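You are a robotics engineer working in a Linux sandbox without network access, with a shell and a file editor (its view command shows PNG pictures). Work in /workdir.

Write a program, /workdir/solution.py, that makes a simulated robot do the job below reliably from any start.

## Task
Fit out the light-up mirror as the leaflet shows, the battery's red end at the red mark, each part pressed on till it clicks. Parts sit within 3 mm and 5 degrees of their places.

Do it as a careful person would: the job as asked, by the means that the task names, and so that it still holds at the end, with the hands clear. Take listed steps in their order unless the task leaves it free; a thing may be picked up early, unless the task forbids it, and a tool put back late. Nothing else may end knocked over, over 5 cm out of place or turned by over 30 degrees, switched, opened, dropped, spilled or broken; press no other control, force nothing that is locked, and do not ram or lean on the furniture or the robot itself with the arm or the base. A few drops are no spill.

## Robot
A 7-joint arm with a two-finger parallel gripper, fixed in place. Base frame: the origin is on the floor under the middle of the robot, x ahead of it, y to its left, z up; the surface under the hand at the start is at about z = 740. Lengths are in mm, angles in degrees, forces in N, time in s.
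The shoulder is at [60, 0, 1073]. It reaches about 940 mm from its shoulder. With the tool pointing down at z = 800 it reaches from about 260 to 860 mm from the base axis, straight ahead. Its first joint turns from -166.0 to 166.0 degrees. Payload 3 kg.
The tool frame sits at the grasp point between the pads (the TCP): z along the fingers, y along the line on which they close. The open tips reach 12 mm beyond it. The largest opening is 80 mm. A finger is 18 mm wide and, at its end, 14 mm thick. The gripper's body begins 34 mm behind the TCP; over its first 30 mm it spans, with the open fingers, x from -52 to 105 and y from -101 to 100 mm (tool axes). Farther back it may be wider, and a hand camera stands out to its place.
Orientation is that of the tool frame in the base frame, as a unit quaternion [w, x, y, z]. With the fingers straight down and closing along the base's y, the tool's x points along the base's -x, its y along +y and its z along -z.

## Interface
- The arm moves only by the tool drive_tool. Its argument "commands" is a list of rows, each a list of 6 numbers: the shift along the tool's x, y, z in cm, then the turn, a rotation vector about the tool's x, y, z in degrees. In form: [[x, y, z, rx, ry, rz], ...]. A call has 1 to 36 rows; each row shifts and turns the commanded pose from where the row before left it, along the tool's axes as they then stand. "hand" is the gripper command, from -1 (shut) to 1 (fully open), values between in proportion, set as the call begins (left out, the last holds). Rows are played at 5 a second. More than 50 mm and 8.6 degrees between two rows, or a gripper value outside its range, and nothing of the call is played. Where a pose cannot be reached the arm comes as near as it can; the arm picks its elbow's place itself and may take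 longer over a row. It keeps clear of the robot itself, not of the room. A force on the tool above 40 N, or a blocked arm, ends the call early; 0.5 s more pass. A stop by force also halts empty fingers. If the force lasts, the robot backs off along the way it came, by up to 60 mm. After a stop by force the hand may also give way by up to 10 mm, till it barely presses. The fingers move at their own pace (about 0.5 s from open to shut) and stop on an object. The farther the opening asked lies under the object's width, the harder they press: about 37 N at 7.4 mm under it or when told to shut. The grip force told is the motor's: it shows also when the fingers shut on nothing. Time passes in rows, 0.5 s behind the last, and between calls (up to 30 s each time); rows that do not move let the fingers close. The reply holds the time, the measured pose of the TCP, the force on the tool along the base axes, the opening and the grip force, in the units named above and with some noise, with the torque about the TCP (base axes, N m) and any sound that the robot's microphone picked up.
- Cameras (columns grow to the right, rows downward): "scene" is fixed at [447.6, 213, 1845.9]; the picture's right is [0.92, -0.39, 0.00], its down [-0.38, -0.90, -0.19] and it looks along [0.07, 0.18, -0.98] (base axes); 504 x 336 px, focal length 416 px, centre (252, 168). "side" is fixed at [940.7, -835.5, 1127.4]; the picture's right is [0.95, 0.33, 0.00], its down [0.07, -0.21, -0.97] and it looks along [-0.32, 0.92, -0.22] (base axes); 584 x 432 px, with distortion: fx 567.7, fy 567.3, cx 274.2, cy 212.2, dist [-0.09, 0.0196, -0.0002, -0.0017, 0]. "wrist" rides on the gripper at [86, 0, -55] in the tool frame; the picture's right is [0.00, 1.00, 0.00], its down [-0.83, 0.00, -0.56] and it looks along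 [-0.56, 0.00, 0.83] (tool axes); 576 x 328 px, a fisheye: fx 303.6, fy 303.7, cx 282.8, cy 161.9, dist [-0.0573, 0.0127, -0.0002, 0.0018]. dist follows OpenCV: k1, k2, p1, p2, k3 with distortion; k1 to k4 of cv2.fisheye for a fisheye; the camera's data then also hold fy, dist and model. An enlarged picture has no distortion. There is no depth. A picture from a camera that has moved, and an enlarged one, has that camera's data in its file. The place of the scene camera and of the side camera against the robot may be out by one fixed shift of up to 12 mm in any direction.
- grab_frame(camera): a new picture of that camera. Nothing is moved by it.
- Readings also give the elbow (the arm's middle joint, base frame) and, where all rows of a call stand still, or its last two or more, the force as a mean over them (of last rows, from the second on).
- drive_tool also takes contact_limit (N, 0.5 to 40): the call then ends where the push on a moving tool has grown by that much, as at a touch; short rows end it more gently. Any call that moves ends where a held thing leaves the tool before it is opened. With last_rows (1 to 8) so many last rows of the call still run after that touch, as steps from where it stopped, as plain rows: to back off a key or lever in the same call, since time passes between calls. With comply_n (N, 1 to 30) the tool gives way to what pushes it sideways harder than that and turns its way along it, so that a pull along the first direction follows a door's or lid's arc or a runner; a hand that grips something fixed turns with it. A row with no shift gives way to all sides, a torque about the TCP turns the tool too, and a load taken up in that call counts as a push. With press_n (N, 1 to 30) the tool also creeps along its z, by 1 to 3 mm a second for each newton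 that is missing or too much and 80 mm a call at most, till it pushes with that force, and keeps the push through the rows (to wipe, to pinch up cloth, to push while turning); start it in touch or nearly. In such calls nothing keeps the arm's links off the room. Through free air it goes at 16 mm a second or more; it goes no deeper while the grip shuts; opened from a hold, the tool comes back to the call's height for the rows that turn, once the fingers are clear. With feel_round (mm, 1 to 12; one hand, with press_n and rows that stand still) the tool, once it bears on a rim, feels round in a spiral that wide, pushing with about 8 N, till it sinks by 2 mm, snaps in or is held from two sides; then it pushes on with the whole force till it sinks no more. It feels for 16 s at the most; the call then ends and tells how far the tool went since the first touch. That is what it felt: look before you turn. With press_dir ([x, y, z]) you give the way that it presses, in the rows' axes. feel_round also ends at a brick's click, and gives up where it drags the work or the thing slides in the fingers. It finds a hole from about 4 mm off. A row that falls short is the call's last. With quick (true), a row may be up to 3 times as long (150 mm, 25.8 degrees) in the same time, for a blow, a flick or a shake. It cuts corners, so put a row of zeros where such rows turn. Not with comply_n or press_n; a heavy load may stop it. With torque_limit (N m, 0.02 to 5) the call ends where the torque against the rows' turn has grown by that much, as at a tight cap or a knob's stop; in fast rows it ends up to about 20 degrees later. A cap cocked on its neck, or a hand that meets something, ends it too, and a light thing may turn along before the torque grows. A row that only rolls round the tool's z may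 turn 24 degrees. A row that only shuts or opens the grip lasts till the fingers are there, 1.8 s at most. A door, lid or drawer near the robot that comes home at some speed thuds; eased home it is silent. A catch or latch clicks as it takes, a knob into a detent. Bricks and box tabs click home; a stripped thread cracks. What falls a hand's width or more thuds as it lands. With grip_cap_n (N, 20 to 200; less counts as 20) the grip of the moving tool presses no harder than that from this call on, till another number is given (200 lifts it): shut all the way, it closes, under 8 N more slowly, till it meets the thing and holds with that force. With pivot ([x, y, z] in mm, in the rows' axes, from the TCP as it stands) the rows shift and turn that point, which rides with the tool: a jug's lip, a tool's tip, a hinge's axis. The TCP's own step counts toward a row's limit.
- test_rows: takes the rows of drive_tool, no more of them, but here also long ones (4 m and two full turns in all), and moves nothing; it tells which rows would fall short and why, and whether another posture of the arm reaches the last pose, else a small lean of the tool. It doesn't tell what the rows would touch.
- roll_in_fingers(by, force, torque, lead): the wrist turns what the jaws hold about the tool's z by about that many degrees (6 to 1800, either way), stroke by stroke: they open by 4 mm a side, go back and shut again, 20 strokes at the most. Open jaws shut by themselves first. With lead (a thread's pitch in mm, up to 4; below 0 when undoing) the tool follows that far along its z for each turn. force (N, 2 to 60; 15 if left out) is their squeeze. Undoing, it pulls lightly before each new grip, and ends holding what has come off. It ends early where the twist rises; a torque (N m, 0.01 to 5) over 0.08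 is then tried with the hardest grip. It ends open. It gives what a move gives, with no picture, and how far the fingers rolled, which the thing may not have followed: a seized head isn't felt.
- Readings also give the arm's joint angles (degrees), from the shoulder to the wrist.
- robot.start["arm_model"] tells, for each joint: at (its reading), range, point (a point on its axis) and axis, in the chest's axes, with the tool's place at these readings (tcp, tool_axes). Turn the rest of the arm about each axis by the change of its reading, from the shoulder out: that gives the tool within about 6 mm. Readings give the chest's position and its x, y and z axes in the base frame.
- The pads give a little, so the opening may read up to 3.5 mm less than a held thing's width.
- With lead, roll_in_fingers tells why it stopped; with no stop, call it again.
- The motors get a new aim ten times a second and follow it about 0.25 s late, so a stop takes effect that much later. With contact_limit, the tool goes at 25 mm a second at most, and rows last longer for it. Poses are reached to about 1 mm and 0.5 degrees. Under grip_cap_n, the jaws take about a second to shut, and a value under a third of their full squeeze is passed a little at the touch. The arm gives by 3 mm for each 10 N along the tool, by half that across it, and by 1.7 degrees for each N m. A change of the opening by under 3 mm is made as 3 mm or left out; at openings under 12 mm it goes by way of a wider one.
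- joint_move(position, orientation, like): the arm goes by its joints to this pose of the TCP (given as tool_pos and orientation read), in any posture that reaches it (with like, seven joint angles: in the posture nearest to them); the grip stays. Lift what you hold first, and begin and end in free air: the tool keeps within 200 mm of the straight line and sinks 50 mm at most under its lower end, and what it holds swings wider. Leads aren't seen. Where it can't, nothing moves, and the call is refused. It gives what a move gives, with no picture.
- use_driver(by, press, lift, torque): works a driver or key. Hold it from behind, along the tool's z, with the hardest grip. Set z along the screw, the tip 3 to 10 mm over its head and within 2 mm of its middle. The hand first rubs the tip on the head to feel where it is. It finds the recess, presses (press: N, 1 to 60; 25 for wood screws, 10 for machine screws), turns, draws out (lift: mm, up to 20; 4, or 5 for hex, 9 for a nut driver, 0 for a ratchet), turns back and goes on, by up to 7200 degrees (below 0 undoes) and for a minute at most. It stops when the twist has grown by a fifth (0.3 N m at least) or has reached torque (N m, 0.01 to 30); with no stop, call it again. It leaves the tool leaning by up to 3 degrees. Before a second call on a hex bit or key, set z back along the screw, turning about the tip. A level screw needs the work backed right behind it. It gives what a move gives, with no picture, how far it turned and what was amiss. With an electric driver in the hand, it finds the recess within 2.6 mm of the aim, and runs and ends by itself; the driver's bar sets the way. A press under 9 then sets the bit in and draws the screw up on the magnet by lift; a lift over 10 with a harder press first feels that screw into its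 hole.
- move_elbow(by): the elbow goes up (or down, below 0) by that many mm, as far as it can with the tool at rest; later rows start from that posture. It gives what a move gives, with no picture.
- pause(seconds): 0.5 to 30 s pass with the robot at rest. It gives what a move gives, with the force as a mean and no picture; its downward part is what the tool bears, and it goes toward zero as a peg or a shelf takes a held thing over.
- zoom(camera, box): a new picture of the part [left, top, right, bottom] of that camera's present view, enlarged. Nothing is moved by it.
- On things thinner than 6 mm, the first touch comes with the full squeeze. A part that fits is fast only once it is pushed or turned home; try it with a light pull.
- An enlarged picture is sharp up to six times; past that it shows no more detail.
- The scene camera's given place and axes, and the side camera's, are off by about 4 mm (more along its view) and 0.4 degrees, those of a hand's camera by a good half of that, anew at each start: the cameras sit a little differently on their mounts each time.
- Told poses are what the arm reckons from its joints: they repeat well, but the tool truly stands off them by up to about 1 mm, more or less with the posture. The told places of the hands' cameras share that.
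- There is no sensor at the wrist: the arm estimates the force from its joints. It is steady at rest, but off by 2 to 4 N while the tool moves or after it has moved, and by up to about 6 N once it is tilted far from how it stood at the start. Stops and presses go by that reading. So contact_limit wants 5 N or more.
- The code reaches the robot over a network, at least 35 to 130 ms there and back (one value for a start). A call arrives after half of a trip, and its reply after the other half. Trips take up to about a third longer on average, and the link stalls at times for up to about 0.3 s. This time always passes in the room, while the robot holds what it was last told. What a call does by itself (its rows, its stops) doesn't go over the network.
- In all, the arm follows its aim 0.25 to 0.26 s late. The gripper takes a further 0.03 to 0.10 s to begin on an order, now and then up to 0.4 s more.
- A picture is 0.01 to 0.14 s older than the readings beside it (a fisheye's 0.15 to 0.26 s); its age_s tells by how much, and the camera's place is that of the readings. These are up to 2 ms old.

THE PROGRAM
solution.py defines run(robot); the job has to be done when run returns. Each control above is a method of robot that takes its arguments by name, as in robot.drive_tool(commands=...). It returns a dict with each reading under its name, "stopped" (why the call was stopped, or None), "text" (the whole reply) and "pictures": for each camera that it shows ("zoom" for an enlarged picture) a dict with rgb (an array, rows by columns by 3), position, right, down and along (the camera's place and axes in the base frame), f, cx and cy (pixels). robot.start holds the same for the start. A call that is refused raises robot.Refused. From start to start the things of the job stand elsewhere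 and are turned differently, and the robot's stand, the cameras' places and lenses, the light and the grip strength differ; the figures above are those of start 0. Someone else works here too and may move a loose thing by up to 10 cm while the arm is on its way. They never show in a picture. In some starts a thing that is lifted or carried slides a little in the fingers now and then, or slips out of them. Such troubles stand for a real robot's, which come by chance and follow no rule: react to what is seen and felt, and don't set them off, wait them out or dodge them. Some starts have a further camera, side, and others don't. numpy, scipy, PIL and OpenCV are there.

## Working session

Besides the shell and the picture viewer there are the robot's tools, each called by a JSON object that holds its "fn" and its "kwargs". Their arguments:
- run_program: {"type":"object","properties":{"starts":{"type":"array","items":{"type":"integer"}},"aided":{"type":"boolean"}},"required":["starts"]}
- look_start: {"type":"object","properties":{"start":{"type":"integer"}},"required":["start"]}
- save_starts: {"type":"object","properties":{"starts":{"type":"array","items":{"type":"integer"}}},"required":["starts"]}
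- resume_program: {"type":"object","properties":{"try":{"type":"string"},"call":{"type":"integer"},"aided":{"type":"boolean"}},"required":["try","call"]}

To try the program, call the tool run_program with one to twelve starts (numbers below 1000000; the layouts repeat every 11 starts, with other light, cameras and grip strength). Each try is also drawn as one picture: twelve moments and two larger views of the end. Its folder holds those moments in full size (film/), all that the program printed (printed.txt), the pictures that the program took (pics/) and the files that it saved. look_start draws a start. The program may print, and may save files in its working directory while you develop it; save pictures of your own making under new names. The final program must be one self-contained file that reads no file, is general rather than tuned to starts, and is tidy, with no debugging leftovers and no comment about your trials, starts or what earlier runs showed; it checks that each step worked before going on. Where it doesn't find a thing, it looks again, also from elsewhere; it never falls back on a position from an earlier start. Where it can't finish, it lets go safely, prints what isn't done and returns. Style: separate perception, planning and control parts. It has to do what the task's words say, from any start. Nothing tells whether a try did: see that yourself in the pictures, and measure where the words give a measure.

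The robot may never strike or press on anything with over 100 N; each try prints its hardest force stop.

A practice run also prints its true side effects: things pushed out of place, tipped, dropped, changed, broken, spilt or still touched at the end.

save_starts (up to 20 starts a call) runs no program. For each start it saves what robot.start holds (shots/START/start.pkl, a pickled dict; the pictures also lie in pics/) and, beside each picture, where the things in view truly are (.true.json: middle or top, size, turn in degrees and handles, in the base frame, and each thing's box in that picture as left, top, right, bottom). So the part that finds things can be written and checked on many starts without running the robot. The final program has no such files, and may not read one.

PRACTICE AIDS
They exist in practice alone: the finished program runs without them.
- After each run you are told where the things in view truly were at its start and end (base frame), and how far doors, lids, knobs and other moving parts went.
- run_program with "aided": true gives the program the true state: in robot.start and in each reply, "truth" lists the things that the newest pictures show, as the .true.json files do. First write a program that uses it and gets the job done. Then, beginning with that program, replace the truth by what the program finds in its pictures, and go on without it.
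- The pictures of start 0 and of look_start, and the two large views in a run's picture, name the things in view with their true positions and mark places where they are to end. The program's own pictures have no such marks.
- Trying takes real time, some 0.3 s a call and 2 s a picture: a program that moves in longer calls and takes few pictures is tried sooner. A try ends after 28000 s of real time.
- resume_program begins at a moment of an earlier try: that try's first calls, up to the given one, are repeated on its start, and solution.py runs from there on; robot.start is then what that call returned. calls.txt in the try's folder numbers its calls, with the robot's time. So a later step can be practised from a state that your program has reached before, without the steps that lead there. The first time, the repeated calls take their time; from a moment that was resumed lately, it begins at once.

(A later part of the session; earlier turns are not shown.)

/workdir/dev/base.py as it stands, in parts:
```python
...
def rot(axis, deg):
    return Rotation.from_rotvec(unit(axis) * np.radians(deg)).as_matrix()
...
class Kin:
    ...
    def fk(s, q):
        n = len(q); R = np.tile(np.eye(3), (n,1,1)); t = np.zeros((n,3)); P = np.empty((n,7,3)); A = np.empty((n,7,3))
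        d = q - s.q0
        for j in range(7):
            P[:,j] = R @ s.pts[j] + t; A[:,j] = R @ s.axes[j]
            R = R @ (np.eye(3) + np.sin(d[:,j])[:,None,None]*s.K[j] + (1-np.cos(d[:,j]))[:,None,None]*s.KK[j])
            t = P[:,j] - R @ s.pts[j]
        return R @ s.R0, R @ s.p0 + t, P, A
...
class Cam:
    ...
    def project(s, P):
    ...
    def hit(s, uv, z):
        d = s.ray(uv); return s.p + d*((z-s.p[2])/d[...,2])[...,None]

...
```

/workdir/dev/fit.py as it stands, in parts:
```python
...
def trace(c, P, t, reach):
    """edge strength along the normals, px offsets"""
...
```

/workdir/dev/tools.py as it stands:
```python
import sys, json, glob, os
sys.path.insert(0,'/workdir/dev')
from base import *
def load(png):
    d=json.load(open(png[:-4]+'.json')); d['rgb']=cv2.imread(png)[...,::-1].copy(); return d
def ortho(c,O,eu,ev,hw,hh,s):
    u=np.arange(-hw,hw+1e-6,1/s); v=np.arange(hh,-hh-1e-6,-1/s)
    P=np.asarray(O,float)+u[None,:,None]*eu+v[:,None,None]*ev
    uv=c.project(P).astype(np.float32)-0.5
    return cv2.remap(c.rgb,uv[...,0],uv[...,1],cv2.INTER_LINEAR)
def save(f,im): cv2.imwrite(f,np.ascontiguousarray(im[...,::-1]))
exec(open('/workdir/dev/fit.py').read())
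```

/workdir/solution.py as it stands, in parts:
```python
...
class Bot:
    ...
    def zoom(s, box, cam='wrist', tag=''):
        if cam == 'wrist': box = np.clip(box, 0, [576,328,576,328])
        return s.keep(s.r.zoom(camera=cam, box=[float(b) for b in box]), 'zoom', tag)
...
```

View /workdir/m1.png

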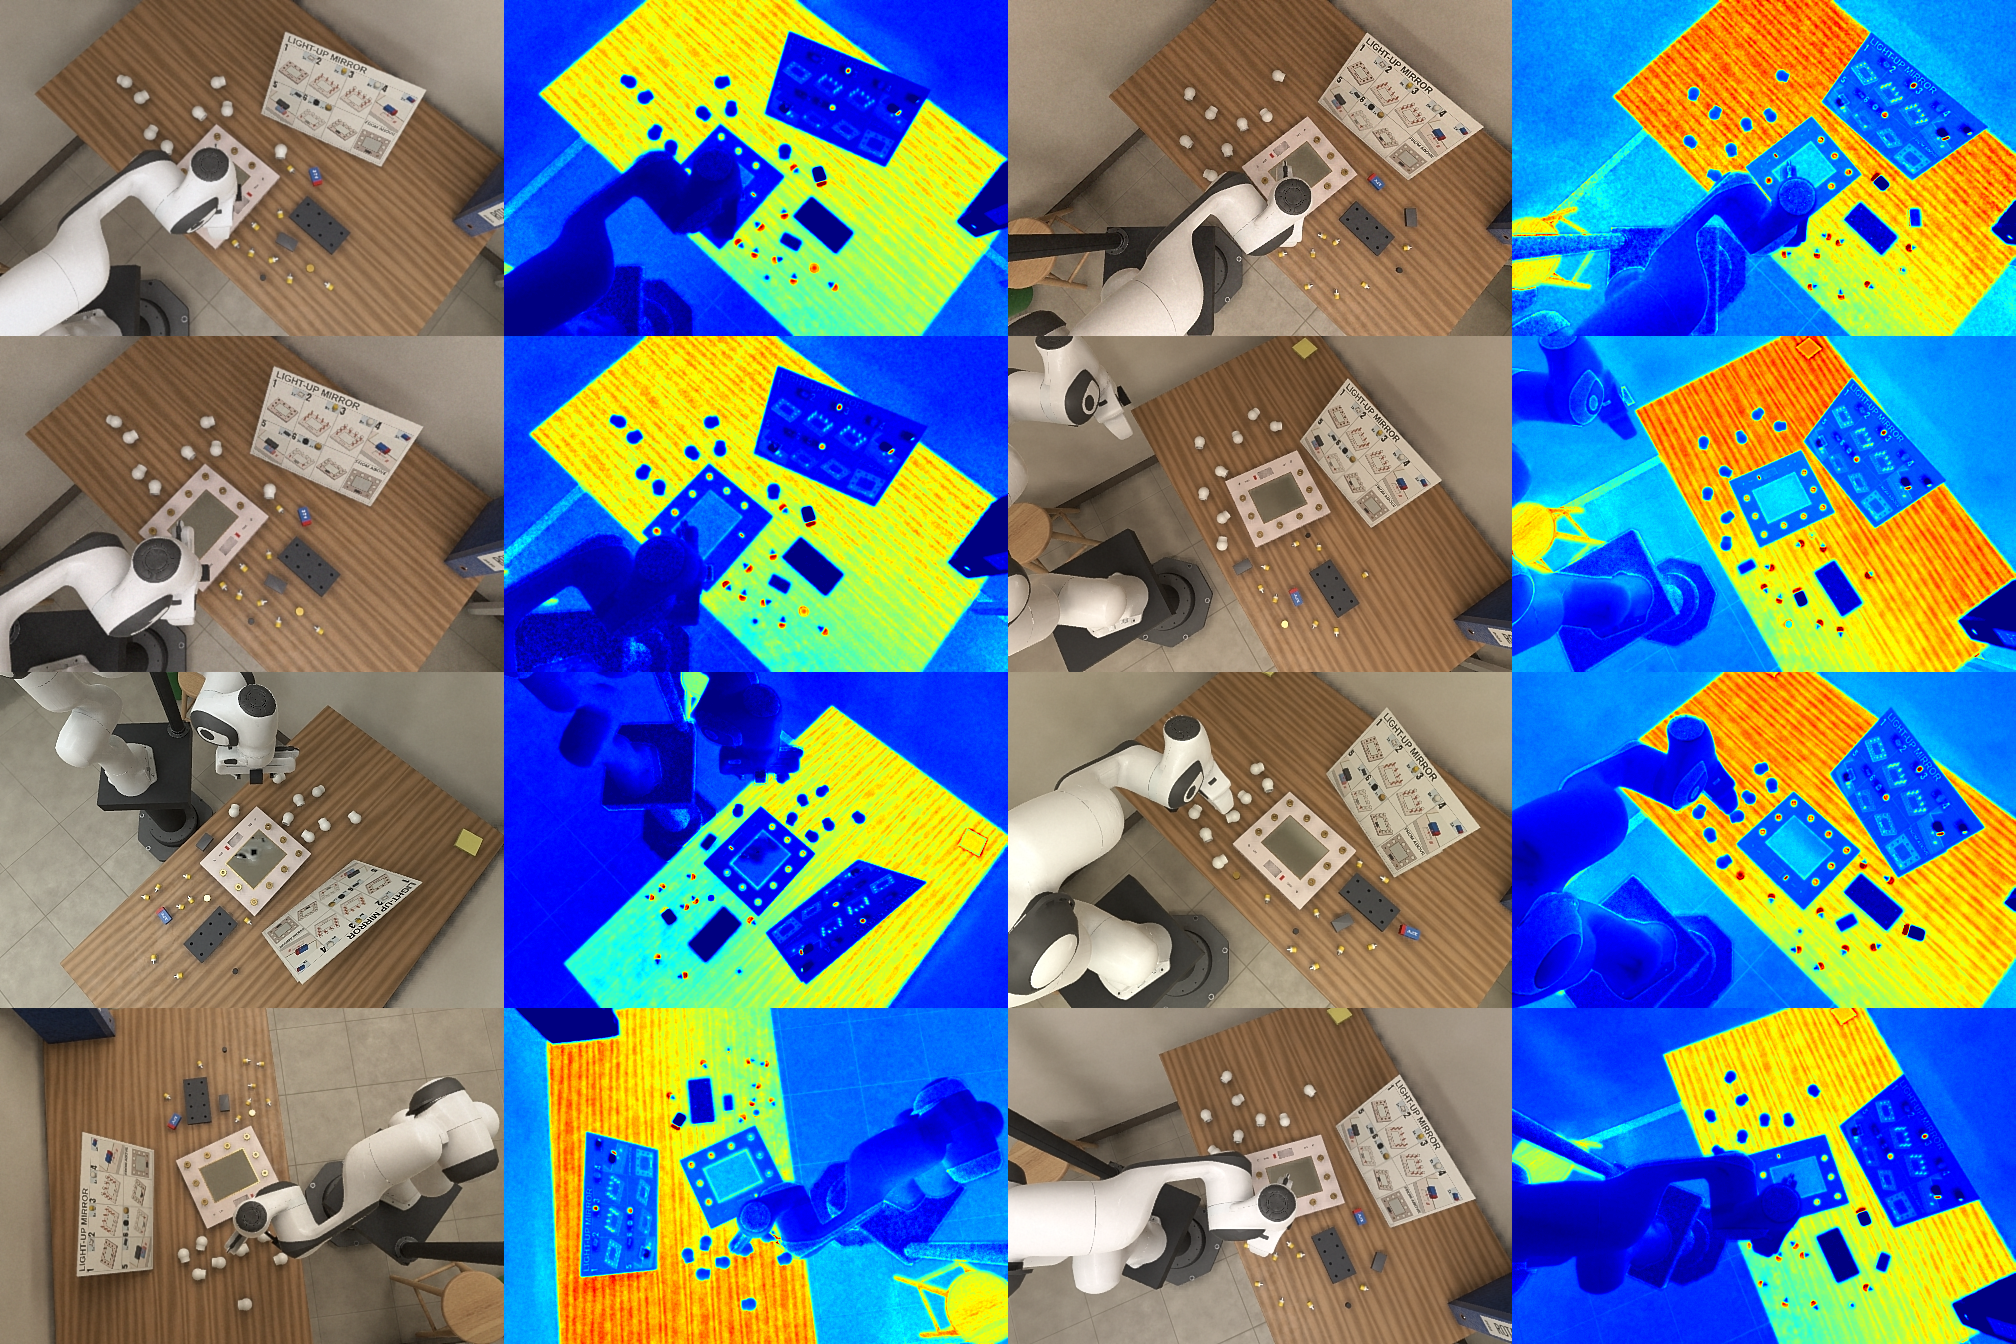

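```bash
cd /workdir/dev && cat > m8.py <<'E'
from tools import *
from scipy.optimize import least_squares
D={2:[(285,32),(425,90),(386,166),(261,114)],13:[(273,30),(422,88),(369,170),(250,119)],23:[(75,268),(82,124),(153,142),(153,262)],19:[(421,210),(302,311),(261,261),(355,188)],20:[(380,36),(472,155),(395,205),(318,96)]}
for i,uv in D.items():
    s=pickle.load(open(f'/workdir/shots/{i}/start.pkl','rb')); c=Cam(s['pictures']['scene']); uv=np.array(uv,float)+.5
    def res(p):
        x,y,a,W,b,h=p; Q=np.array([[-W/2,b,h],[W/2,b,h],[W/2,0,0],[-W/2,0,0]])@rot([0,0,1],a).T+[x,y,742]
        return (c.project(Q)-uv).ravel()
    B=c.hit(uv[2:],742); d=B[0]-B[1]
    r=least_squares(res,[*B.mean(0)[:2],np.degrees(np.arctan2(d[1],d[0])),400,140,240]); print(i,r.x.round(0),np.abs(r.fun).max().round(1), np.hypot(*r.x[4:]).round(), np.degrees(np.arctan2(*r.x[4:])).round())
ims=[]
for i in (1,4,7,19,23,13):
    s=pickle.load(open(f'/workdir/shots/{i}/start.pkl','rb')); k=Kin(s); R,p,P,A=[v[0] for v in k.fk(np.radians([s['joint angles']]))]
    for n in ('scene','side'):
        c=Cam(s['pictures'][n]); im=c.rgb.copy()
        S=[(P[1],90),((P[1]+P[2])/2,90),(P[3],110),(P[3]*.6+P[4]*.4,85),(P[3]*.3+P[4]*.7+A[5]*70,50),(P[4],60),(P[4]+A[5]*70,62),(p-R[:,2]*210,58),(p-R[:,2]*245,50),(p-R[:,2]*140,50)]
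        for C,r in S:
            u=c.project(C); cv2.circle(im,tuple(int(v) for v in u),int(r*c.f[0]/((C-c.p)@c.R[2])),(255,0,0),1)
        ims.append(cv2.resize(im,(504,336)))
save('/workdir/m1.png',np.vstack([np.hstack(ims[i:i+4]) for i in range(0,12,4)]))
E
python3 m8.py
```

```text
2 [757. 599. -27. 439. 175. 219.] 1.7 281.0 39.0
13 [740. 581. -28. 416. 153. 269.] 0.3 309.0 30.0
23 [623. 604. -51. 424. 158. 254.] 0.8 299.0 32.0
19 [533. 656. -55. 420. 148. 255.] 1.0 295.0 30.0
20 [ 830. -192. -107.  447.  175.  207.] 2.3 271.0 40.0
```

View /workdir/m1.png

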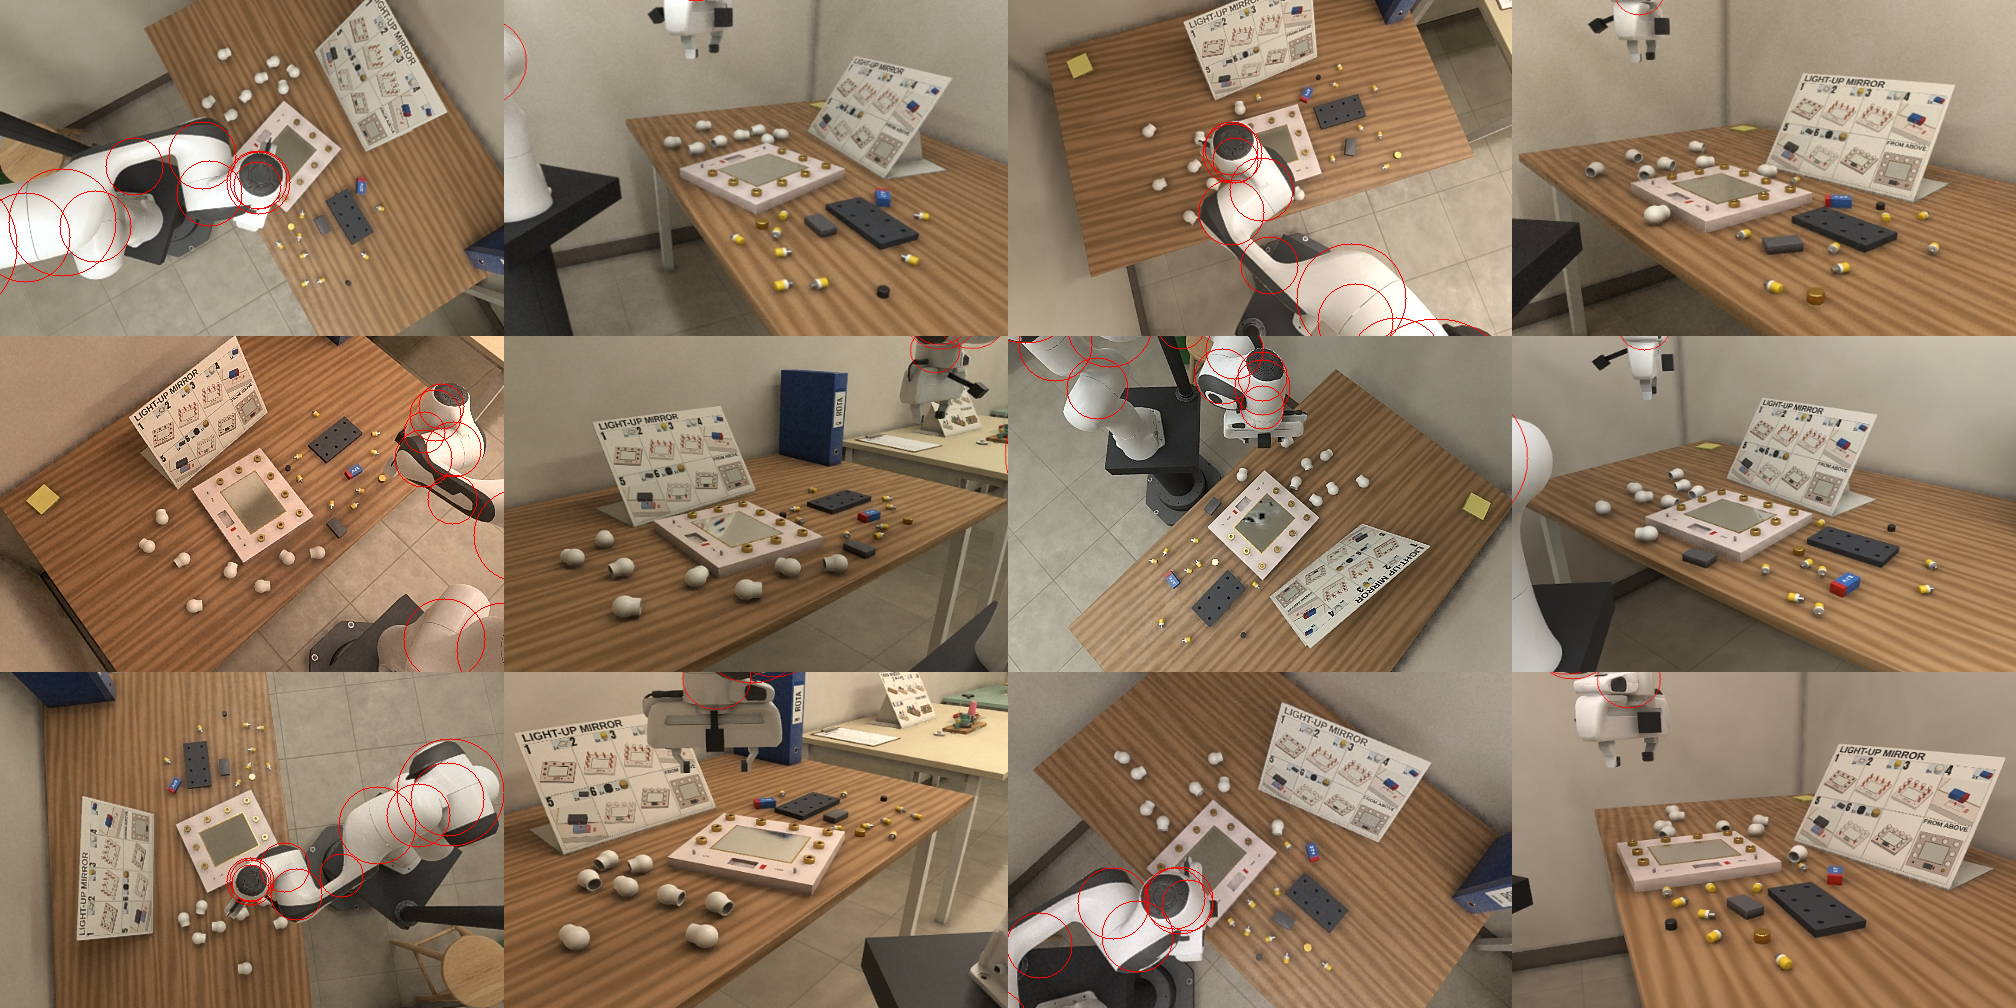

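```bash
mkdir -p /workdir/src && cd /workdir && cat > src/10_geometry.py <<'E'
"""Fits out the light-up mirror in the leaflet's order: lamps, globes, battery, cover, button, knob.

Sections: geometry, models of the things, perception, planning, control, and the job itself.
Lengths are in mm, angles in degrees (joint angles in radians), forces in N, poses are 4 x 4.
"""
from dataclasses import dataclass, field, replace

import cv2
import numpy as np
from scipy import ndimage, optimize
from scipy.spatial.transform import Rotation

# ======================================================================================
# Geometry
# ======================================================================================

X, Y, Z = np.eye(3)


def unit(v):
    v = np.asarray(v, float)
    return v / np.maximum(np.linalg.norm(v, axis=-1, keepdims=True), 1e-12)


def wrap(angle):
    return (angle + 180) % 360 - 180


def pose(axes=np.eye(3), origin=(0, 0, 0)):
    T = np.eye(4)
    T[:3, :3], T[:3, 3] = axes, origin
    return T


def shift(*origin):
    return pose(origin=origin)


def turn(axis, angle):
    return pose(Rotation.from_rotvec(axis * np.radians(angle)).as_matrix())


def screw(x):
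    """The pose of a shift x[:3] and a rotation vector x[3:]."""
    return pose(Rotation.from_rotvec(np.radians(x[3:])).as_matrix(), x[:3])


def flat(x, y, z, yaw=0.0):
    """A level pose."""
    c, s = np.cos(np.radians(yaw)), np.sin(np.radians(yaw))
    return np.array([[c, -s, 0, x], [s, c, 0, y], [0, 0, 1, z], [0, 0, 0, 1.0]])


def inverse(T):
    return pose(T[:3, :3].T, -T[:3, :3].T @ T[:3, 3])


def apply(T, points):
    return np.asarray(points, float) @ T[:3, :3].T + T[:3, 3]


def raised(T, height):
    return shift(0, 0, height) @ T


def bearing(v):
    return np.degrees(np.arctan2(v[..., 1], v[..., 0]))


def heading(angle):
    angle = np.radians(angle)
    return np.stack([np.cos(angle), np.sin(angle), 0 * angle], -1)


def angle_between(A, B):
    return np.degrees(np.arccos(np.clip((np.trace(A[:3, :3].T @ B[:3, :3]) - 1) / 2, -1, 1)))


def tool_pose(origin, yaw, pitch=0.0):
    """Fingers down, closing along a level line; the camera's side faces yaw, pitch lowers it."""
    return flat(*origin, yaw) @ turn(Y, pitch) @ np.diag([1.0, -1.0, -1.0, 1.0])


def yaw_of(tool):
    return bearing(tool[..., :3, 1]) + 90


def pitch_of(tool):
    return np.degrees(np.arctan2(-tool[..., 2, 0], -tool[..., 2, 2]))


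def lattice(*axes):
    """Every combination of the axes' values, one in each row."""
    return np.stack(np.meshgrid(*axes, indexing="ij"), -1).reshape(-1, len(axes))


def spaced(low, high, step):
    return np.linspace(low, high, int(np.ceil(abs(high - low) / step)) + 1)


E
cat > src/41_kinematics.py <<'E'
# ======================================================================================
# Planning
# ======================================================================================


class Kinematics:
    """The arm's model; every method works on a batch of postures or poses."""

    def __init__(self, start):
        model, axes = start["arm_model"], np.array(start["chest axes"])
        chest = np.array(start["chest position"])
        self.zero, self.limits = np.radians(model["at"]), np.radians(model["range"])
        self.points = chest + np.array(model["point"]) @ axes
        self.axes = unit(np.array(model["axis"]) @ axes)
        tool_axes = Rotation.from_matrix((np.array(model["tool_axes"]) @ axes).T).as_matrix()
        self.tool = pose(tool_axes, chest + np.array(model["tcp"]) @ axes)
        self.skew = np.array([np.cross(np.eye(3), axis) for axis in self.axes])
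        self.shoulder = self.points[0]

    def azimuth(self, points):
        return bearing(points - self.shoulder)

    def radius(self, points):
        return np.linalg.norm((points - self.shoulder)[..., :2], axis=-1)

    def forward(self, q):
        """The tool's axes and place, and a point on each joint's axis with its direction."""
        R, t = np.tile(np.eye(3), (len(q), 1, 1)), np.zeros((len(q), 3))
        points, axes = np.empty((2, len(q), 7, 3))
        for j, K in enumerate(self.skew):
            points[:, j], axes[:, j] = R @ self.points[j] + t, R @ self.axes[j]
            change = (q[:, j] - self.zero[j])[:, None, None]
            R = R @ (np.eye(3) + np.sin(change) * K + (1 - np.cos(change)) * (K @ K))
            t = points[:, j] - R @ self.points[j]
        return R @ self.tool[:3, :3], R @ self.tool[:3, 3] + t, points, axes

    def refine(self, poses, q, steps):
        """Postures for the poses, from the guesses q, and whether they reach them."""
        low, high = self.limits.T
        for step in range(steps):
            R, p, points, axes = self.forward(q)
            twist = Rotation.from_matrix(poses[:, :3, :3] @ R.transpose(0, 2, 1)).as_rotvec()
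            error = np.hstack([(poses[:, :3, 3] - p) / 300, twist])[..., None]
            Jt = np.concatenate([np.cross(axes, p[:, None] - points) / 300, axes], 2)
            J = Jt.transpose(0, 2, 1)
            drift = -2 * ((2 * q - low - high) / (high - low)) ** 5
            drift[:, 2] -= 0.6 * q[:, 2]
            drift = drift[..., None] * (0.15 if step < steps - 6 else 0)
            dq = (Jt @ np.linalg.solve(J @ Jt + 5e-4 * np.eye(6), error - J @ drift) + drift)[..., 0]
            dq /= np.maximum(1, np.abs(dq).max(1, keepdims=True) / 0.35)
            q = np.clip(q + dq, low + 0.08, high - 0.08)
        return q, np.linalg.norm(error[..., 0], axis=1) < 0.004

    def strain(self, q):
        """How awkward postures are: near a limit, swivelled, or with a straight wrist or elbow."""
        room = np.degrees(np.minimum(q - self.limits[:, 0], self.limits[:, 1] - q))
        near = (np.clip(1 - room / 30, 0, 1) ** 2).sum(1)
        straight = np.clip(1 - np.degrees(q[:, [3, 5]]) / [45, 35], 0, None) ** 2
        return 4 * near + 3 * straight.sum(1) + 0.5 * q[:, 2] ** 2 + 0.25 * q[:, 4] ** 2

    def solve(self, poses):
        """The easiest posture for each pose and its strain, which is infinite out of reach."""
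        poses = np.asarray(poses)
        azimuth = self.azimuth(poses[:, :3, 3] - 200 * poses[:, :3, 2])
        roll = wrap(azimuth + 225 - yaw_of(poses)) - 45
        guess = np.tile([0, 0.3, 0, 1.9, 0, 1.0, 0], (len(poses), 1))
        guess[:, 0], guess[:, 6] = np.radians(azimuth), np.radians(roll)
        q, reached = self.refine(poses, guess, 30)
        return q, np.where(reached, self.strain(q), np.inf)

    def spheres(self, q):
        """Centres and radii of spheres that cover the arm from the upper arm to the flange."""
        R, tcp, points, axes = self.forward(q)
        shoulder, elbow, wrist, side = points[:, 1], points[:, 3], points[:, 4], axes[:, 5]
        balls = [((shoulder + points[:, 2]) / 2, 95), (elbow, 120), (0.65 * elbow + 0.35 * wrist, 85),
                 (0.3 * elbow + 0.7 * wrist + 75 * side, 50), (wrist + 72 * side, 60),
                 (wrist - 12 * side, 60), (tcp - 240 * R[..., 2], 55), (tcp - 185 * R[..., 2], 52)]
        return np.stack([centre for centre, _ in balls], 1), np.array([r for _, r in balls], float)


E
cat > dev/t1.py <<'E'
import pickle,sys
for f in ('10_geometry','41_kinematics'): exec(open(f'/workdir/src/{f}.py').read())
import time
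s=pickle.load(open('/workdir/shots/0/start.pkl','rb')); k=Kinematics(s)
np.set_printoptions(linewidth=200,suppress=True,precision=1)
for pitch,z in ((0,755),(-50,756),(40,794),(-30,756)):
    print('pitch',pitch,' cols: yaw-az 0..330')
    for r in (250,300,350,400,450,500,550,600,650,700,750,800,850):
        P=[tool_pose([60+r,0,z],y,pitch) for y in range(0,360,30)]
        t=time.time(); q,c=k.solve(P); C,R=k.spheres(q)
        print(r,c,((C[...,2]-R).min(1)-740).round().astype(int))
print(time.time()-t)
E
python3 dev/t1.py
```

```text
pitch 0  cols: yaw-az 0..330
250 [inf inf inf inf inf inf inf inf inf inf inf inf] [162 150 150 162 170 172 172 172 172 172 172 170]
300 [6.3 4.9 4.9 6.3 6.9 7.  7.  7.  7.  7.  7.  6.9] [148 148 148 148 148 148 148 148 148 148 148 148]
350 [3.7 2.9 2.9 3.7 4.2 4.3 4.3 4.3 4.3 4.3 4.3 4.2] [148 148 148 148 148 148 148 148 148 148 148 148]
400 [2.1 1.6 1.6 2.1 2.4 2.5 2.5 2.5 2.5 2.5 2.5 2.4] [148 148 148 148 148 148 148 148 148 148 148 148]
450 [1.3 1.  1.  1.3 1.4 1.4 1.4 1.4 1.4 1.4 1.4 1.4] [148 148 148 148 148 148 148 148 148 148 148 148]
500 [0.8 0.6 0.6 0.8 0.9 0.9 0.9 0.9 0.9 0.9 0.9 0.9] [148 148 148 148 148 148 148 148 148 148 148 148]
550 [0.4 0.4 0.4 0.4 0.4 0.4 0.4 0.4 0.4 0.5 0.5 0.4] [148 148 148 148 148 148 148 148 148 148 148 148]
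600 [0.2 0.4 0.4 0.2 0.2 0.2 0.2 0.2 0.2 0.2 0.2 0.2] [148 148 148 148 148 148 148 148 148 148 148 148]
650 [0.1 0.5 0.5 0.1 0.  0.  0.  0.  0.  0.  0.  0. ] [148 148 148 148 148 148 148 148 148 148 148 148]
700 [0.1 0.8 0.8 0.1 0.  0.  0.  0.  0.  0.  0.  0. ] [148 148 148 148 148 148 148 148 148 148 148 148]
750 [0.1 1.3 1.3 0.1 0.  0.  0.  0.  0.  0.  0.  0. ] [148 148 148 148 148 148 148 148 148 148 148 148]
800 [1.6 inf inf 1.6 inf inf inf inf inf 1.6 1.6 1.6] [148 148 148 148 148 148 148 148 148 148 148 148]
850 [inf inf inf inf inf inf inf inf inf inf inf inf] [156 156 156 156 156 156 156 156 156 156 156 156]
pitch -50  cols: yaw-az 0..330
250 [inf inf 3.  1.4 0.5 0.1 0.  0.1 0.5 1.4 3.  inf] [24 83 83 83 83 83 83 83 83 83 83 83]
300 [inf 3.8 1.9 0.7 0.1 0.  0.  0.  0.1 0.7 1.9 3.8] [42 83 83 83 83 83 83 83 83 83 83 83]
350 [inf 2.7 1.2 0.3 0.1 0.  0.  0.  0.1 0.3 1.2 2.7] [57 83 83 83 83 83 83 83 83 83 83 83]
400 [inf 1.9 0.8 0.3 0.1 0.  0.  0.  0.1 0.3 0.8 1.9] [70 83 83 83 83 83 83 83 83 83 83 83]
450 [inf inf 0.7 0.3 0.1 0.  0.  0.  0.1 0.3 0.7 1.5] [64 40 83 83 83 83 83 83 83 83 83 83]
500 [inf inf 0.7 0.3 0.1 0.  0.  0.  0.1 0.3 0.7 1.5] [44 31 83 83 83 83 83 83 83 83 83 83]
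550 [inf inf 0.6 0.2 0.1 0.  0.  0.  0.1 0.2 0.6 inf] [29 25 83 83 83 83 83 83 83 83 83 19]
600 [ inf  inf  0.5  0.2  0.1  0.   0.2  0.   0.1  0.2  0.5 12.4] [18 22 83 83 83 83 83 83 83 83 83 15]
650 [inf inf 0.5 0.2 0.1 inf inf inf 0.1 0.2 0.5 9.9] [11 21 83 83 83 86 91 86 83 83 83 16]
700 [ inf 10.8  0.4  0.2  inf  inf  inf  inf  inf  0.2  0.4  7.7] [ 7  9 83 83 85 93 99 93 85 83 83 21]
750 [inf 4.9 0.3 0.3 inf inf inf inf inf 0.3 0.3 5.6] [  5  21  83  83 102 102 110 102 102  78  77  32]
800 [9.2 6.1 0.3 inf inf inf inf inf inf inf 0.3 3.3] [  3  22  83  95 105 113 122 113 105  77  63  45]
850 [5.4 inf inf inf inf inf inf inf inf inf inf 1.6] [  2  63  85 122 107 126 135 126 107  98  37  35]
pitch 40  cols: yaw-az 0..330
250 [0.5 0.8 1.8 inf inf inf inf inf inf 2.7 1.4 0.7] [144 144 144 144 149 159  91 160 151 144 144 144]
300 [0.  0.2 1.1 inf inf inf inf 4.1 2.7 1.4 0.5 0.1] [144 144 144 144 144 144 104 144 144 144 144 144]
350 [0.  0.2 1.  inf inf inf inf 2.6 1.6 0.6 0.1 0. ] [144 144 144 141 144 144 114 144 144 144 144 144]
400 [0.  0.2 1.8 1.3 inf inf inf 1.8 0.9 0.3 0.1 0. ] [144 144 121 115 144 145 118 144 144 144 144 144]
450 [0.  0.3 1.9 0.7 inf inf inf 1.5 0.6 0.2 0.1 0. ] [144 144 122 108 144 145 109 144 144 144 144 144]
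500 [0.  0.3 2.1 0.6 3.2 inf inf 1.6 0.6 0.2 0.1 0. ] [144 144 124 108 109 145 102 144 144 144 144 144]
550 [ 0.   0.4  2.4  0.7  2.5 10.4  inf 10.8  0.5  0.2  0.1  0. ] [144 144 127 110  97  81  98 129 144 144 144 144]
600 [0.  0.7 2.9 0.7 1.9 8.1 inf 8.5 0.5 0.2 0.1 0. ] [144 144 130 113  98  81  96 132 144 144 144 144]
650 [ 0.7  1.3  inf  0.9  1.3  6.2 11.4  6.3  0.4  0.1  0.1  0. ] [144 144 134 116 101  81  96 136 144 144 144 144]
700 [inf inf inf 1.1 0.8 4.5 8.5 4.3 0.3 0.1 0.1 inf] [149 147 139 120 103  83  96 141 144 144 144 147]
750 [inf inf inf 1.5 0.4 3.2 6.  2.7 0.2 0.1 inf inf] [155 151 146 124 105  84  96 139 144 144 146 151]
800 [inf inf inf inf 0.2 2.  4.  1.6 0.2 inf inf inf] [162 158 150 126 106  85  96 132 144 146 150 157]
850 [inf inf inf inf 2.4 0.8 2.4 0.7 2.4 inf inf inf] [171 166 155 129 100  85  96 123 139 149 155 166]
pitch -30  cols: yaw-az 0..330
250 [inf 5.  3.3 2.5 1.8 1.3 1.1 1.3 1.8 2.5 3.3 5. ] [ 74 124 124 124 124 124 124 124 124 124 124 124]
300 [inf inf 2.2 1.4 0.7 0.4 0.2 0.4 0.8 1.4 2.2 3.4] [ 89  94 124 124 124 124 124 124 124 124 124 124]
350 [inf inf 1.5 0.7 0.2 0.  0.  0.  0.2 0.7 1.5 2.3] [100 101 124 124 124 124 124 124 124 124 124 124]
400 [inf inf 1.2 0.3 0.1 0.  0.  0.  0.1 0.3 1.2 inf] [ 93  95 124 124 124 124 124 124 124 124 124  86]
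450 [ inf  inf  1.1  0.3  0.1  0.   0.   0.   0.1  0.3  1.2 13.2] [ 87  92 124 124 124 124 124 124 124 124 124  83]
500 [ inf  inf  1.   0.2  0.1  0.   0.   0.   0.1  0.2  1.1 10. ] [ 83  88 124 124 124 124 124 124 124 124 124  83]
550 [12.   9.6  0.8  0.2  0.1  0.   0.   0.   0.1  0.2  1.   7.6] [ 81  83 124 124 124 124 124 124 124 124 124  84]
600 [9.1 4.8 0.6 0.1 0.1 0.  0.  0.  0.1 0.1 0.8 5.6] [ 80  81 124 124 124 124 124 124 124 124 124  87]
650 [6.4 2.8 0.4 0.1 0.  0.  0.  0.  0.  0.1 0.5 3.8] [ 79  85 124 124 124 124 124 124 124 124 116  88]
700 [4.2 1.9 0.2 0.1 0.  1.8 inf 1.8 0.  0.1 0.3 2.5] [ 79  90 124 124 124 124 126 124 124 124 109  87]
750 [2.7 1.5 0.2 0.1 inf inf inf inf inf 0.1 0.1 1.5] [ 79  91 124 124 126 131 133 131 126 120 104  84]
800 [1.5 2.2 0.2 inf inf inf inf inf inf inf 0.1 0.7] [ 81  91 124 127 132 138 141 138 132 115  98  82]
850 [0.7 inf inf inf inf inf inf inf inf inf inf 0.3] [ 84  93 125 133 139 146 149 146 139 121  95  80]
0.009023904800415039
```

```bash
cd /workdir && cat runs/016_start0/printed.txt | cut -c1-330 | head -30; grep -h -i "short\|heard" runs/*/printed.txt | cut -c1-420 | head -12; cat runs/016_start0/pics/011_zoom.json; cat runs/003_start0/pics/*zoom.json | head -c 900
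```

```text
battery grip t 9.5 [587.4, 189.5, 764.8] F [-2.4, 2.6, 0.3] gap 27.2 36.9  []
battery touch t 22.7 [419.0, 291.3, 788.3] F [-2.3, 0.6, 1.7] gap 27.2 36.8 stopped in row 14: the force o []
   above [-0.4  0.4  7.5]
battery press t 28.9 [419.2, 291.3, 781.7] F [-10.0, -2.1, 19.4] gap 27.2 37.2  ['heard: snap']
   above [-0.2  0.4  0.9]
cover grip t 42.4 [731.7, 72.4, 760.9] F [-2.3, 2.2, -1.3] gap 34.6 36.8  []
cover touch t 56.0 [419.5, 291.0, 788.2] F [-1.5, -0.2, 0.5] gap 34.6 37.2 stopped in row 19: the force o []
   above [ 0.3 -0.1  1.3]
cover press t 61.6 [419.2, 290.7, 787.0] F [-1.7, -0.1, -1.2] gap 34.6 36.9 stopped in row 25: the force o ['heard: snap']
   above [-0.  -0.4  0.1]
button grip t 75.2 [667.3, 281.3, 756.9] F [-1.5, 0.5, -0.4] gap 17.0 37.4  []
button touch t 88.6 [345.4, 366.0, 785.4] F [-2.0, 1.9, -1.9] gap 17.0 37.0 stopped in row 19: the force o []
   above [-0.3  0.   2.5]
button press t 94.5 [345.5, 365.8, 782.3] F [-2.8, 0.8, -0.8] gap 16.6 37.0 stopped in row 27: the force o ['heard: snap']
   above [-0.2 -0.2 -0.6]
knob grip t 107.4 [688.4, 174.7, 759.2] F [0.0, 2.5, -1.4] gap 22.7 36.9  []
knob touch t 119.1 [493.4, 216.4, 795.5] F [-2.5, 1.7, 0.0] gap 22.7 36.8 stopped in row 10: the force o []
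   above [ 0.2  0.  10.3]
knob press t 125.3 [493.0, 216.2, 786.1] F [-4.3, -1.1, 10.2] gap 22.7 37.1  ['heard: snap']
   above [-0.2 -0.2  0.9]
{'stopped': None, 'text': 'would fall short: row 2 (row 2: the arm is stretched; short by 405.0 mm and 0.0 degrees; no clear posture reaches the last pose from here)', 'would fall short': 'row 2 (row 2: the arm is stretched; short by 405.0 mm and 0.0 degrees; no clear posture reaches the last pose from here)', 'pictures': {}}
feel t 97.5 [539.3, 235.5, 792.1] F [-2.0, 0.5, -2.5] gap 14.7 37.0 q [12, 29, 7, 126, 65, 39, -140] stopped in row 10: it sank and bears again, or is  ['mean force: [-2.26, 0.68, 7.53]', 'the tool went since the first touch: [2.9, -0.2, -9.8]', 'heard: snap']
press t 167.9 [538.4, 240.9, 792.9] F [-4.4, -1.9, 0.9] gap 37.4 37.1 q [17, 28, 6, 127, 60, 33, -132] stopped in row 28: the force on the tool changed b ['heard: snap']
battery press t 28.9 [419.2, 291.3, 781.7] F [-10.0, -2.1, 19.4] gap 27.2 37.2  ['heard: snap']
cover press t 61.6 [419.2, 290.7, 787.0] F [-1.7, -0.1, -1.2] gap 34.6 36.9 stopped in row 25: the force o ['heard: snap']
button press t 94.5 [345.5, 365.8, 782.3] F [-2.8, 0.8, -0.8] gap 16.6 37.0 stopped in row 27: the force o ['heard: snap']
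knob press t 125.3 [493.0, 216.2, 786.1] F [-4.3, -1.1, 10.2] gap 22.7 37.1  ['heard: snap']
{"position": [514.4, 144.1, 879.1], "right": [-0.5253, 0.8509, 0.0007], "down": [0.7043, 0.4344, 0.5615], "along": [0.4775, 0.2955, -0.8275], "f": 743.5, "cx": 286.5, "cy": 52.1, "age_s": 0.199}{"position": [940.7, -835.5, 1127.4], "right": [0.9454, 0.3259, 0.0], "down": [0.073, -0.2118, -0.9746], "along": [-0.3176, 0.9214, -0.2241], "f": 1741.5, "cx": -84.0, "cy": 302.9, "age_s": 0.069}{"position": [940.7, -835.5, 1127.4], "right": [0.9454, 0.3259, 0.0], "down": [0.073, -0.2118, -0.9746], "along": [-0.3176, 0.9214, -0.2241], "f": 3498.5, "cx": -302.2, "cy": 573.3, "age_s": 0.036}{"position": [940.7, -835.5, 1127.4], "right": [0.9454, 0.3259, 0.0], "down": [0.073, -0.2118, -0.9746], "along": [-0.3176, 0.9214, -0.2241], "f": 3476.4, "cx": -704.4, "cy": 542.3, "age_s": 0.059}{"position": [940.7, -835.5, 1127.4], "right": [0.9454, 0.3259, 0.0], "down": [0.073, -0.2118, -0.9746], "along": [-0.3176, 0.9214, -0.2241], "f": 3516.3, "cx": -210.8, "cy": 294.1, "age_s": 0.035}{"position": [940.7, -835.5, 1127.4], "right": [0.9454, 0.3259, 0.0], "down": [0.073, -0.2118, -0.9746], "along":
```

```bash
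cd /workdir && cat > src/31_camera.py <<'E'
# ======================================================================================
# Perception
# ======================================================================================


class Camera:
    """A picture with the place and the lens it was taken with."""

    def __init__(self, data):
        self.rgb = data["rgb"]
        axes = Rotation.from_matrix(np.array([data["right"], data["down"], data["along"]]).T)
        self.pose = pose(axes.as_matrix(), data["position"])
        self.focal = np.array([data["f"], data.get("fy", data["f"])], float)
        self.centre = np.array([data["cx"], data["cy"]], float)
        self.fisheye = data["dist"] if data.get("model") == "fisheye" else None
        self._tone = None

    @property
    def eye(self):
        return self.pose[:3, 3]

    @property
    def size(self):
        return np.array(self.rgb.shape[1::-1])

    @property
    def tone(self):
        if self._tone is None:
            self._tone = cv2.GaussianBlur(self.rgb.astype(np.float32), (0, 0), 0.8)
        return self._tone

    def depth(self, points):
        return (points - self.eye) @ self.pose[:3, 2]

    def project(self, points):
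        local = (np.asarray(points, float) - self.eye) @ self.pose[:3, :3]
        if self.fisheye is None:
            return local[..., :2] / np.maximum(local[..., 2:], 1) * self.focal + self.centre
        off_axis = np.arctan2(np.linalg.norm(local[..., :2], axis=-1), local[..., 2])
        bent = off_axis * np.polyval([*self.fisheye[::-1], 1], off_axis ** 2)
        return unit(local[..., :2]) * bent[..., None] * self.focal + self.centre

    def hit(self, pixels, height):
        """Where the rays of pixels meet a level plane (pictures without distortion)."""
        xy = (np.asarray(pixels, float) - self.centre) / self.focal
        rays = xy @ self.pose[:3, :2].T + self.pose[:3, 2]
        return self.eye + rays * ((height - self.eye[2]) / np.minimum(rays[..., 2:], -1e-3))

    def shows(self, points, border=4):
        pixels = self.project(points)
        return ((pixels > border) & (pixels < self.size - border)).all(-1) & (self.depth(points) > 10)


def sample(image, pixels):
    """The image's values at pixel positions; pixel centres lie at halves."""
    where = (pixels.reshape(len(pixels), -1, 2) - 0.5).astype(np.float32)
    values = cv2.remap(image, where, None, cv2.INTER_LINEAR, borderMode=cv2.BORDER_REPLICATE)
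    return values.reshape(pixels.shape[:-1] + image.shape[2:])


def stitch(whole, tiles, zoom):
    """One large picture from enlarged parts of a camera's view."""
    large = copy(whole)
    large.focal, large.centre, large._tone = whole.focal * zoom, whole.centre * zoom, None
    size = np.rint(whole.size * zoom).astype(int)
    large.rgb = cv2.resize(whole.rgb, tuple(size), interpolation=cv2.INTER_LINEAR)
    for tile in tiles:
        scale = large.focal / tile.focal
        offset = large.centre - 0.5 - (tile.centre - 0.5) * scale
        cv2.warpAffine(tile.rgb, np.c_[np.diag(scale), offset], tuple(size), large.rgb,
                       cv2.INTER_LINEAR, cv2.BORDER_TRANSPARENT)
    return large


E
sed -i 's/^from dataclasses import/from copy import copy\nfrom dataclasses import/' src/10_geometry.py
cat > dev/c1.py <<'E'
import pickle, time
class Arm:
    def __init__(self, robot):
        self.robot, self.state = robot, robot.start
    @property
    def tool(self):
        w, x, y, z = self.state["orientation"]
        return pose(Rotation.from_quat([x, y, z, w]).as_matrix(), self.state["tool_pos"])
    def follow(self, poses, rest=0, **options):
        rows, here = [], self.tool
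        for goal in poses:
            twist = Rotation.from_matrix(here[:3, :3].T @ goal[:3, :3]).as_rotvec()
            way = goal[:3, 3] - here[:3, 3]
            count = int(max(np.linalg.norm(way) / 45, np.degrees(np.linalg.norm(twist)) / 8)) + 1
            for i in range(count):
                axes = here[:3, :3] @ Rotation.from_rotvec(twist * i / count).as_matrix()
                rows.append(np.r_[way @ axes / count / 10, np.degrees(twist) / count].tolist())
            here = goal
        rows += [[0.0] * 6] * rest
        for first in range(0, len(rows), 36):
            self.state = self.robot.drive_tool(commands=rows[first:first + 36], **options)
            if self.state["stopped"]:
                print(self.state['text']); return False
        return True
def run(robot):
    t0=time.time()
    arm=Arm(robot); kin=Kinematics(robot.start); c=Camera(robot.start['pictures']['scene'])
    L=np.log(cv2.GaussianBlur(c.rgb,(0,0),1.5).astype(np.float32)+5); w=L[...,0]-L[...,2]
    w8=np.clip(w*250,0,255).astype(np.uint8); th,m=cv2.threshold(w8,0,1,cv2.THRESH_OTSU)
    m=cv2.morphologyEx(m,cv2.MORPH_OPEN,np.ones((5,5))); n,lab,st,_=cv2.connectedComponentsWithStats(m)
    big=[i for i in range(1,n) if st[i,4]>.25*st[1:,4].max()]
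    hull=cv2.convexHull(np.argwhere(np.isin(lab,big))[:,::-1].astype(np.int32)); mask=cv2.fillConvexPoly(np.zeros_like(m),hull,1)
    px=np.argwhere(mask[::6,::6])[:,::-1]*6.; P=c.hit(px,740); P=P[kin.radius(P)<900]
    mid=kin.azimuth(P.mean(0)); T=arm.tool; az0=kin.azimuth(T[:3,3]); rel=yaw_of(T)-az0
    az=mid+np.arange(-110,111,10.); poses=np.array([tool_pose([*(kin.shoulder+400*heading(a))[:2],1020],a+rel) for a in az])
    q,s=kin.solve(poses); C,R=kin.spheres(q); C=np.concatenate([C,(poses[:,:3,3]+[0,0,60])[:,None]],1); R=np.r_[R,115]
    rays=unit(P-c.eye); d=np.linalg.norm(np.cross((C-c.eye)[:,:,None],rays),axis=-1)
    hidden=(d<R[:,None]+20).any(1).mean(1); cost=hidden+np.abs(az-az0)*.0002+np.abs(az-mid)*.0002
    i=cost.argmin(); print('mid',round(mid),'from',round(az0),'to',round(az[i]),hidden[i].round(3))
    r0=kin.radius(T[:3,3]); path=[]
    for f in np.linspace(0,1,int(abs(az[i]-az0)/6)+3)[1:]:
        a=az0+(az[i]-az0)*f; path.append(tool_pose([*(kin.shoulder+(r0+(400-r0)*min(1,3*f))*heading(a))[:2],T[2,3]+(1020-T[2,3])*min(1,3*f)],a+rel))
    arm.follow(path,rest=1); print(arm.state['joint angles'],np.degrees(q[i]).round(),(arm.tool[:3,3]-poses[i][:3,3]).round(1),time.time()-t0)
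    whole=robot.grab_frame(camera='scene')['pictures']['scene']; W,H=c.size; tiles=[]
    for i in range(3):
        for j in range(3):
            u=np.clip(i*(W-W/2.9)/2,0,W); v=j*(H-H/2.9)/2
            tiles.append(robot.zoom(camera='scene',box=[float(x) for x in (u,v,min(W,u+W/2.9),min(H,v+H/2.9))])['pictures']['zoom'])
    pickle.dump(dict(whole=whole,tiles=tiles,state=arm.state,start=robot.start),open('survey.pkl','wb'))
    print(time.time()-t0)
E
cat src/10_geometry.py src/31_camera.py src/41_kinematics.py dev/c1.py > solution.py
```

```text
(no output)
```

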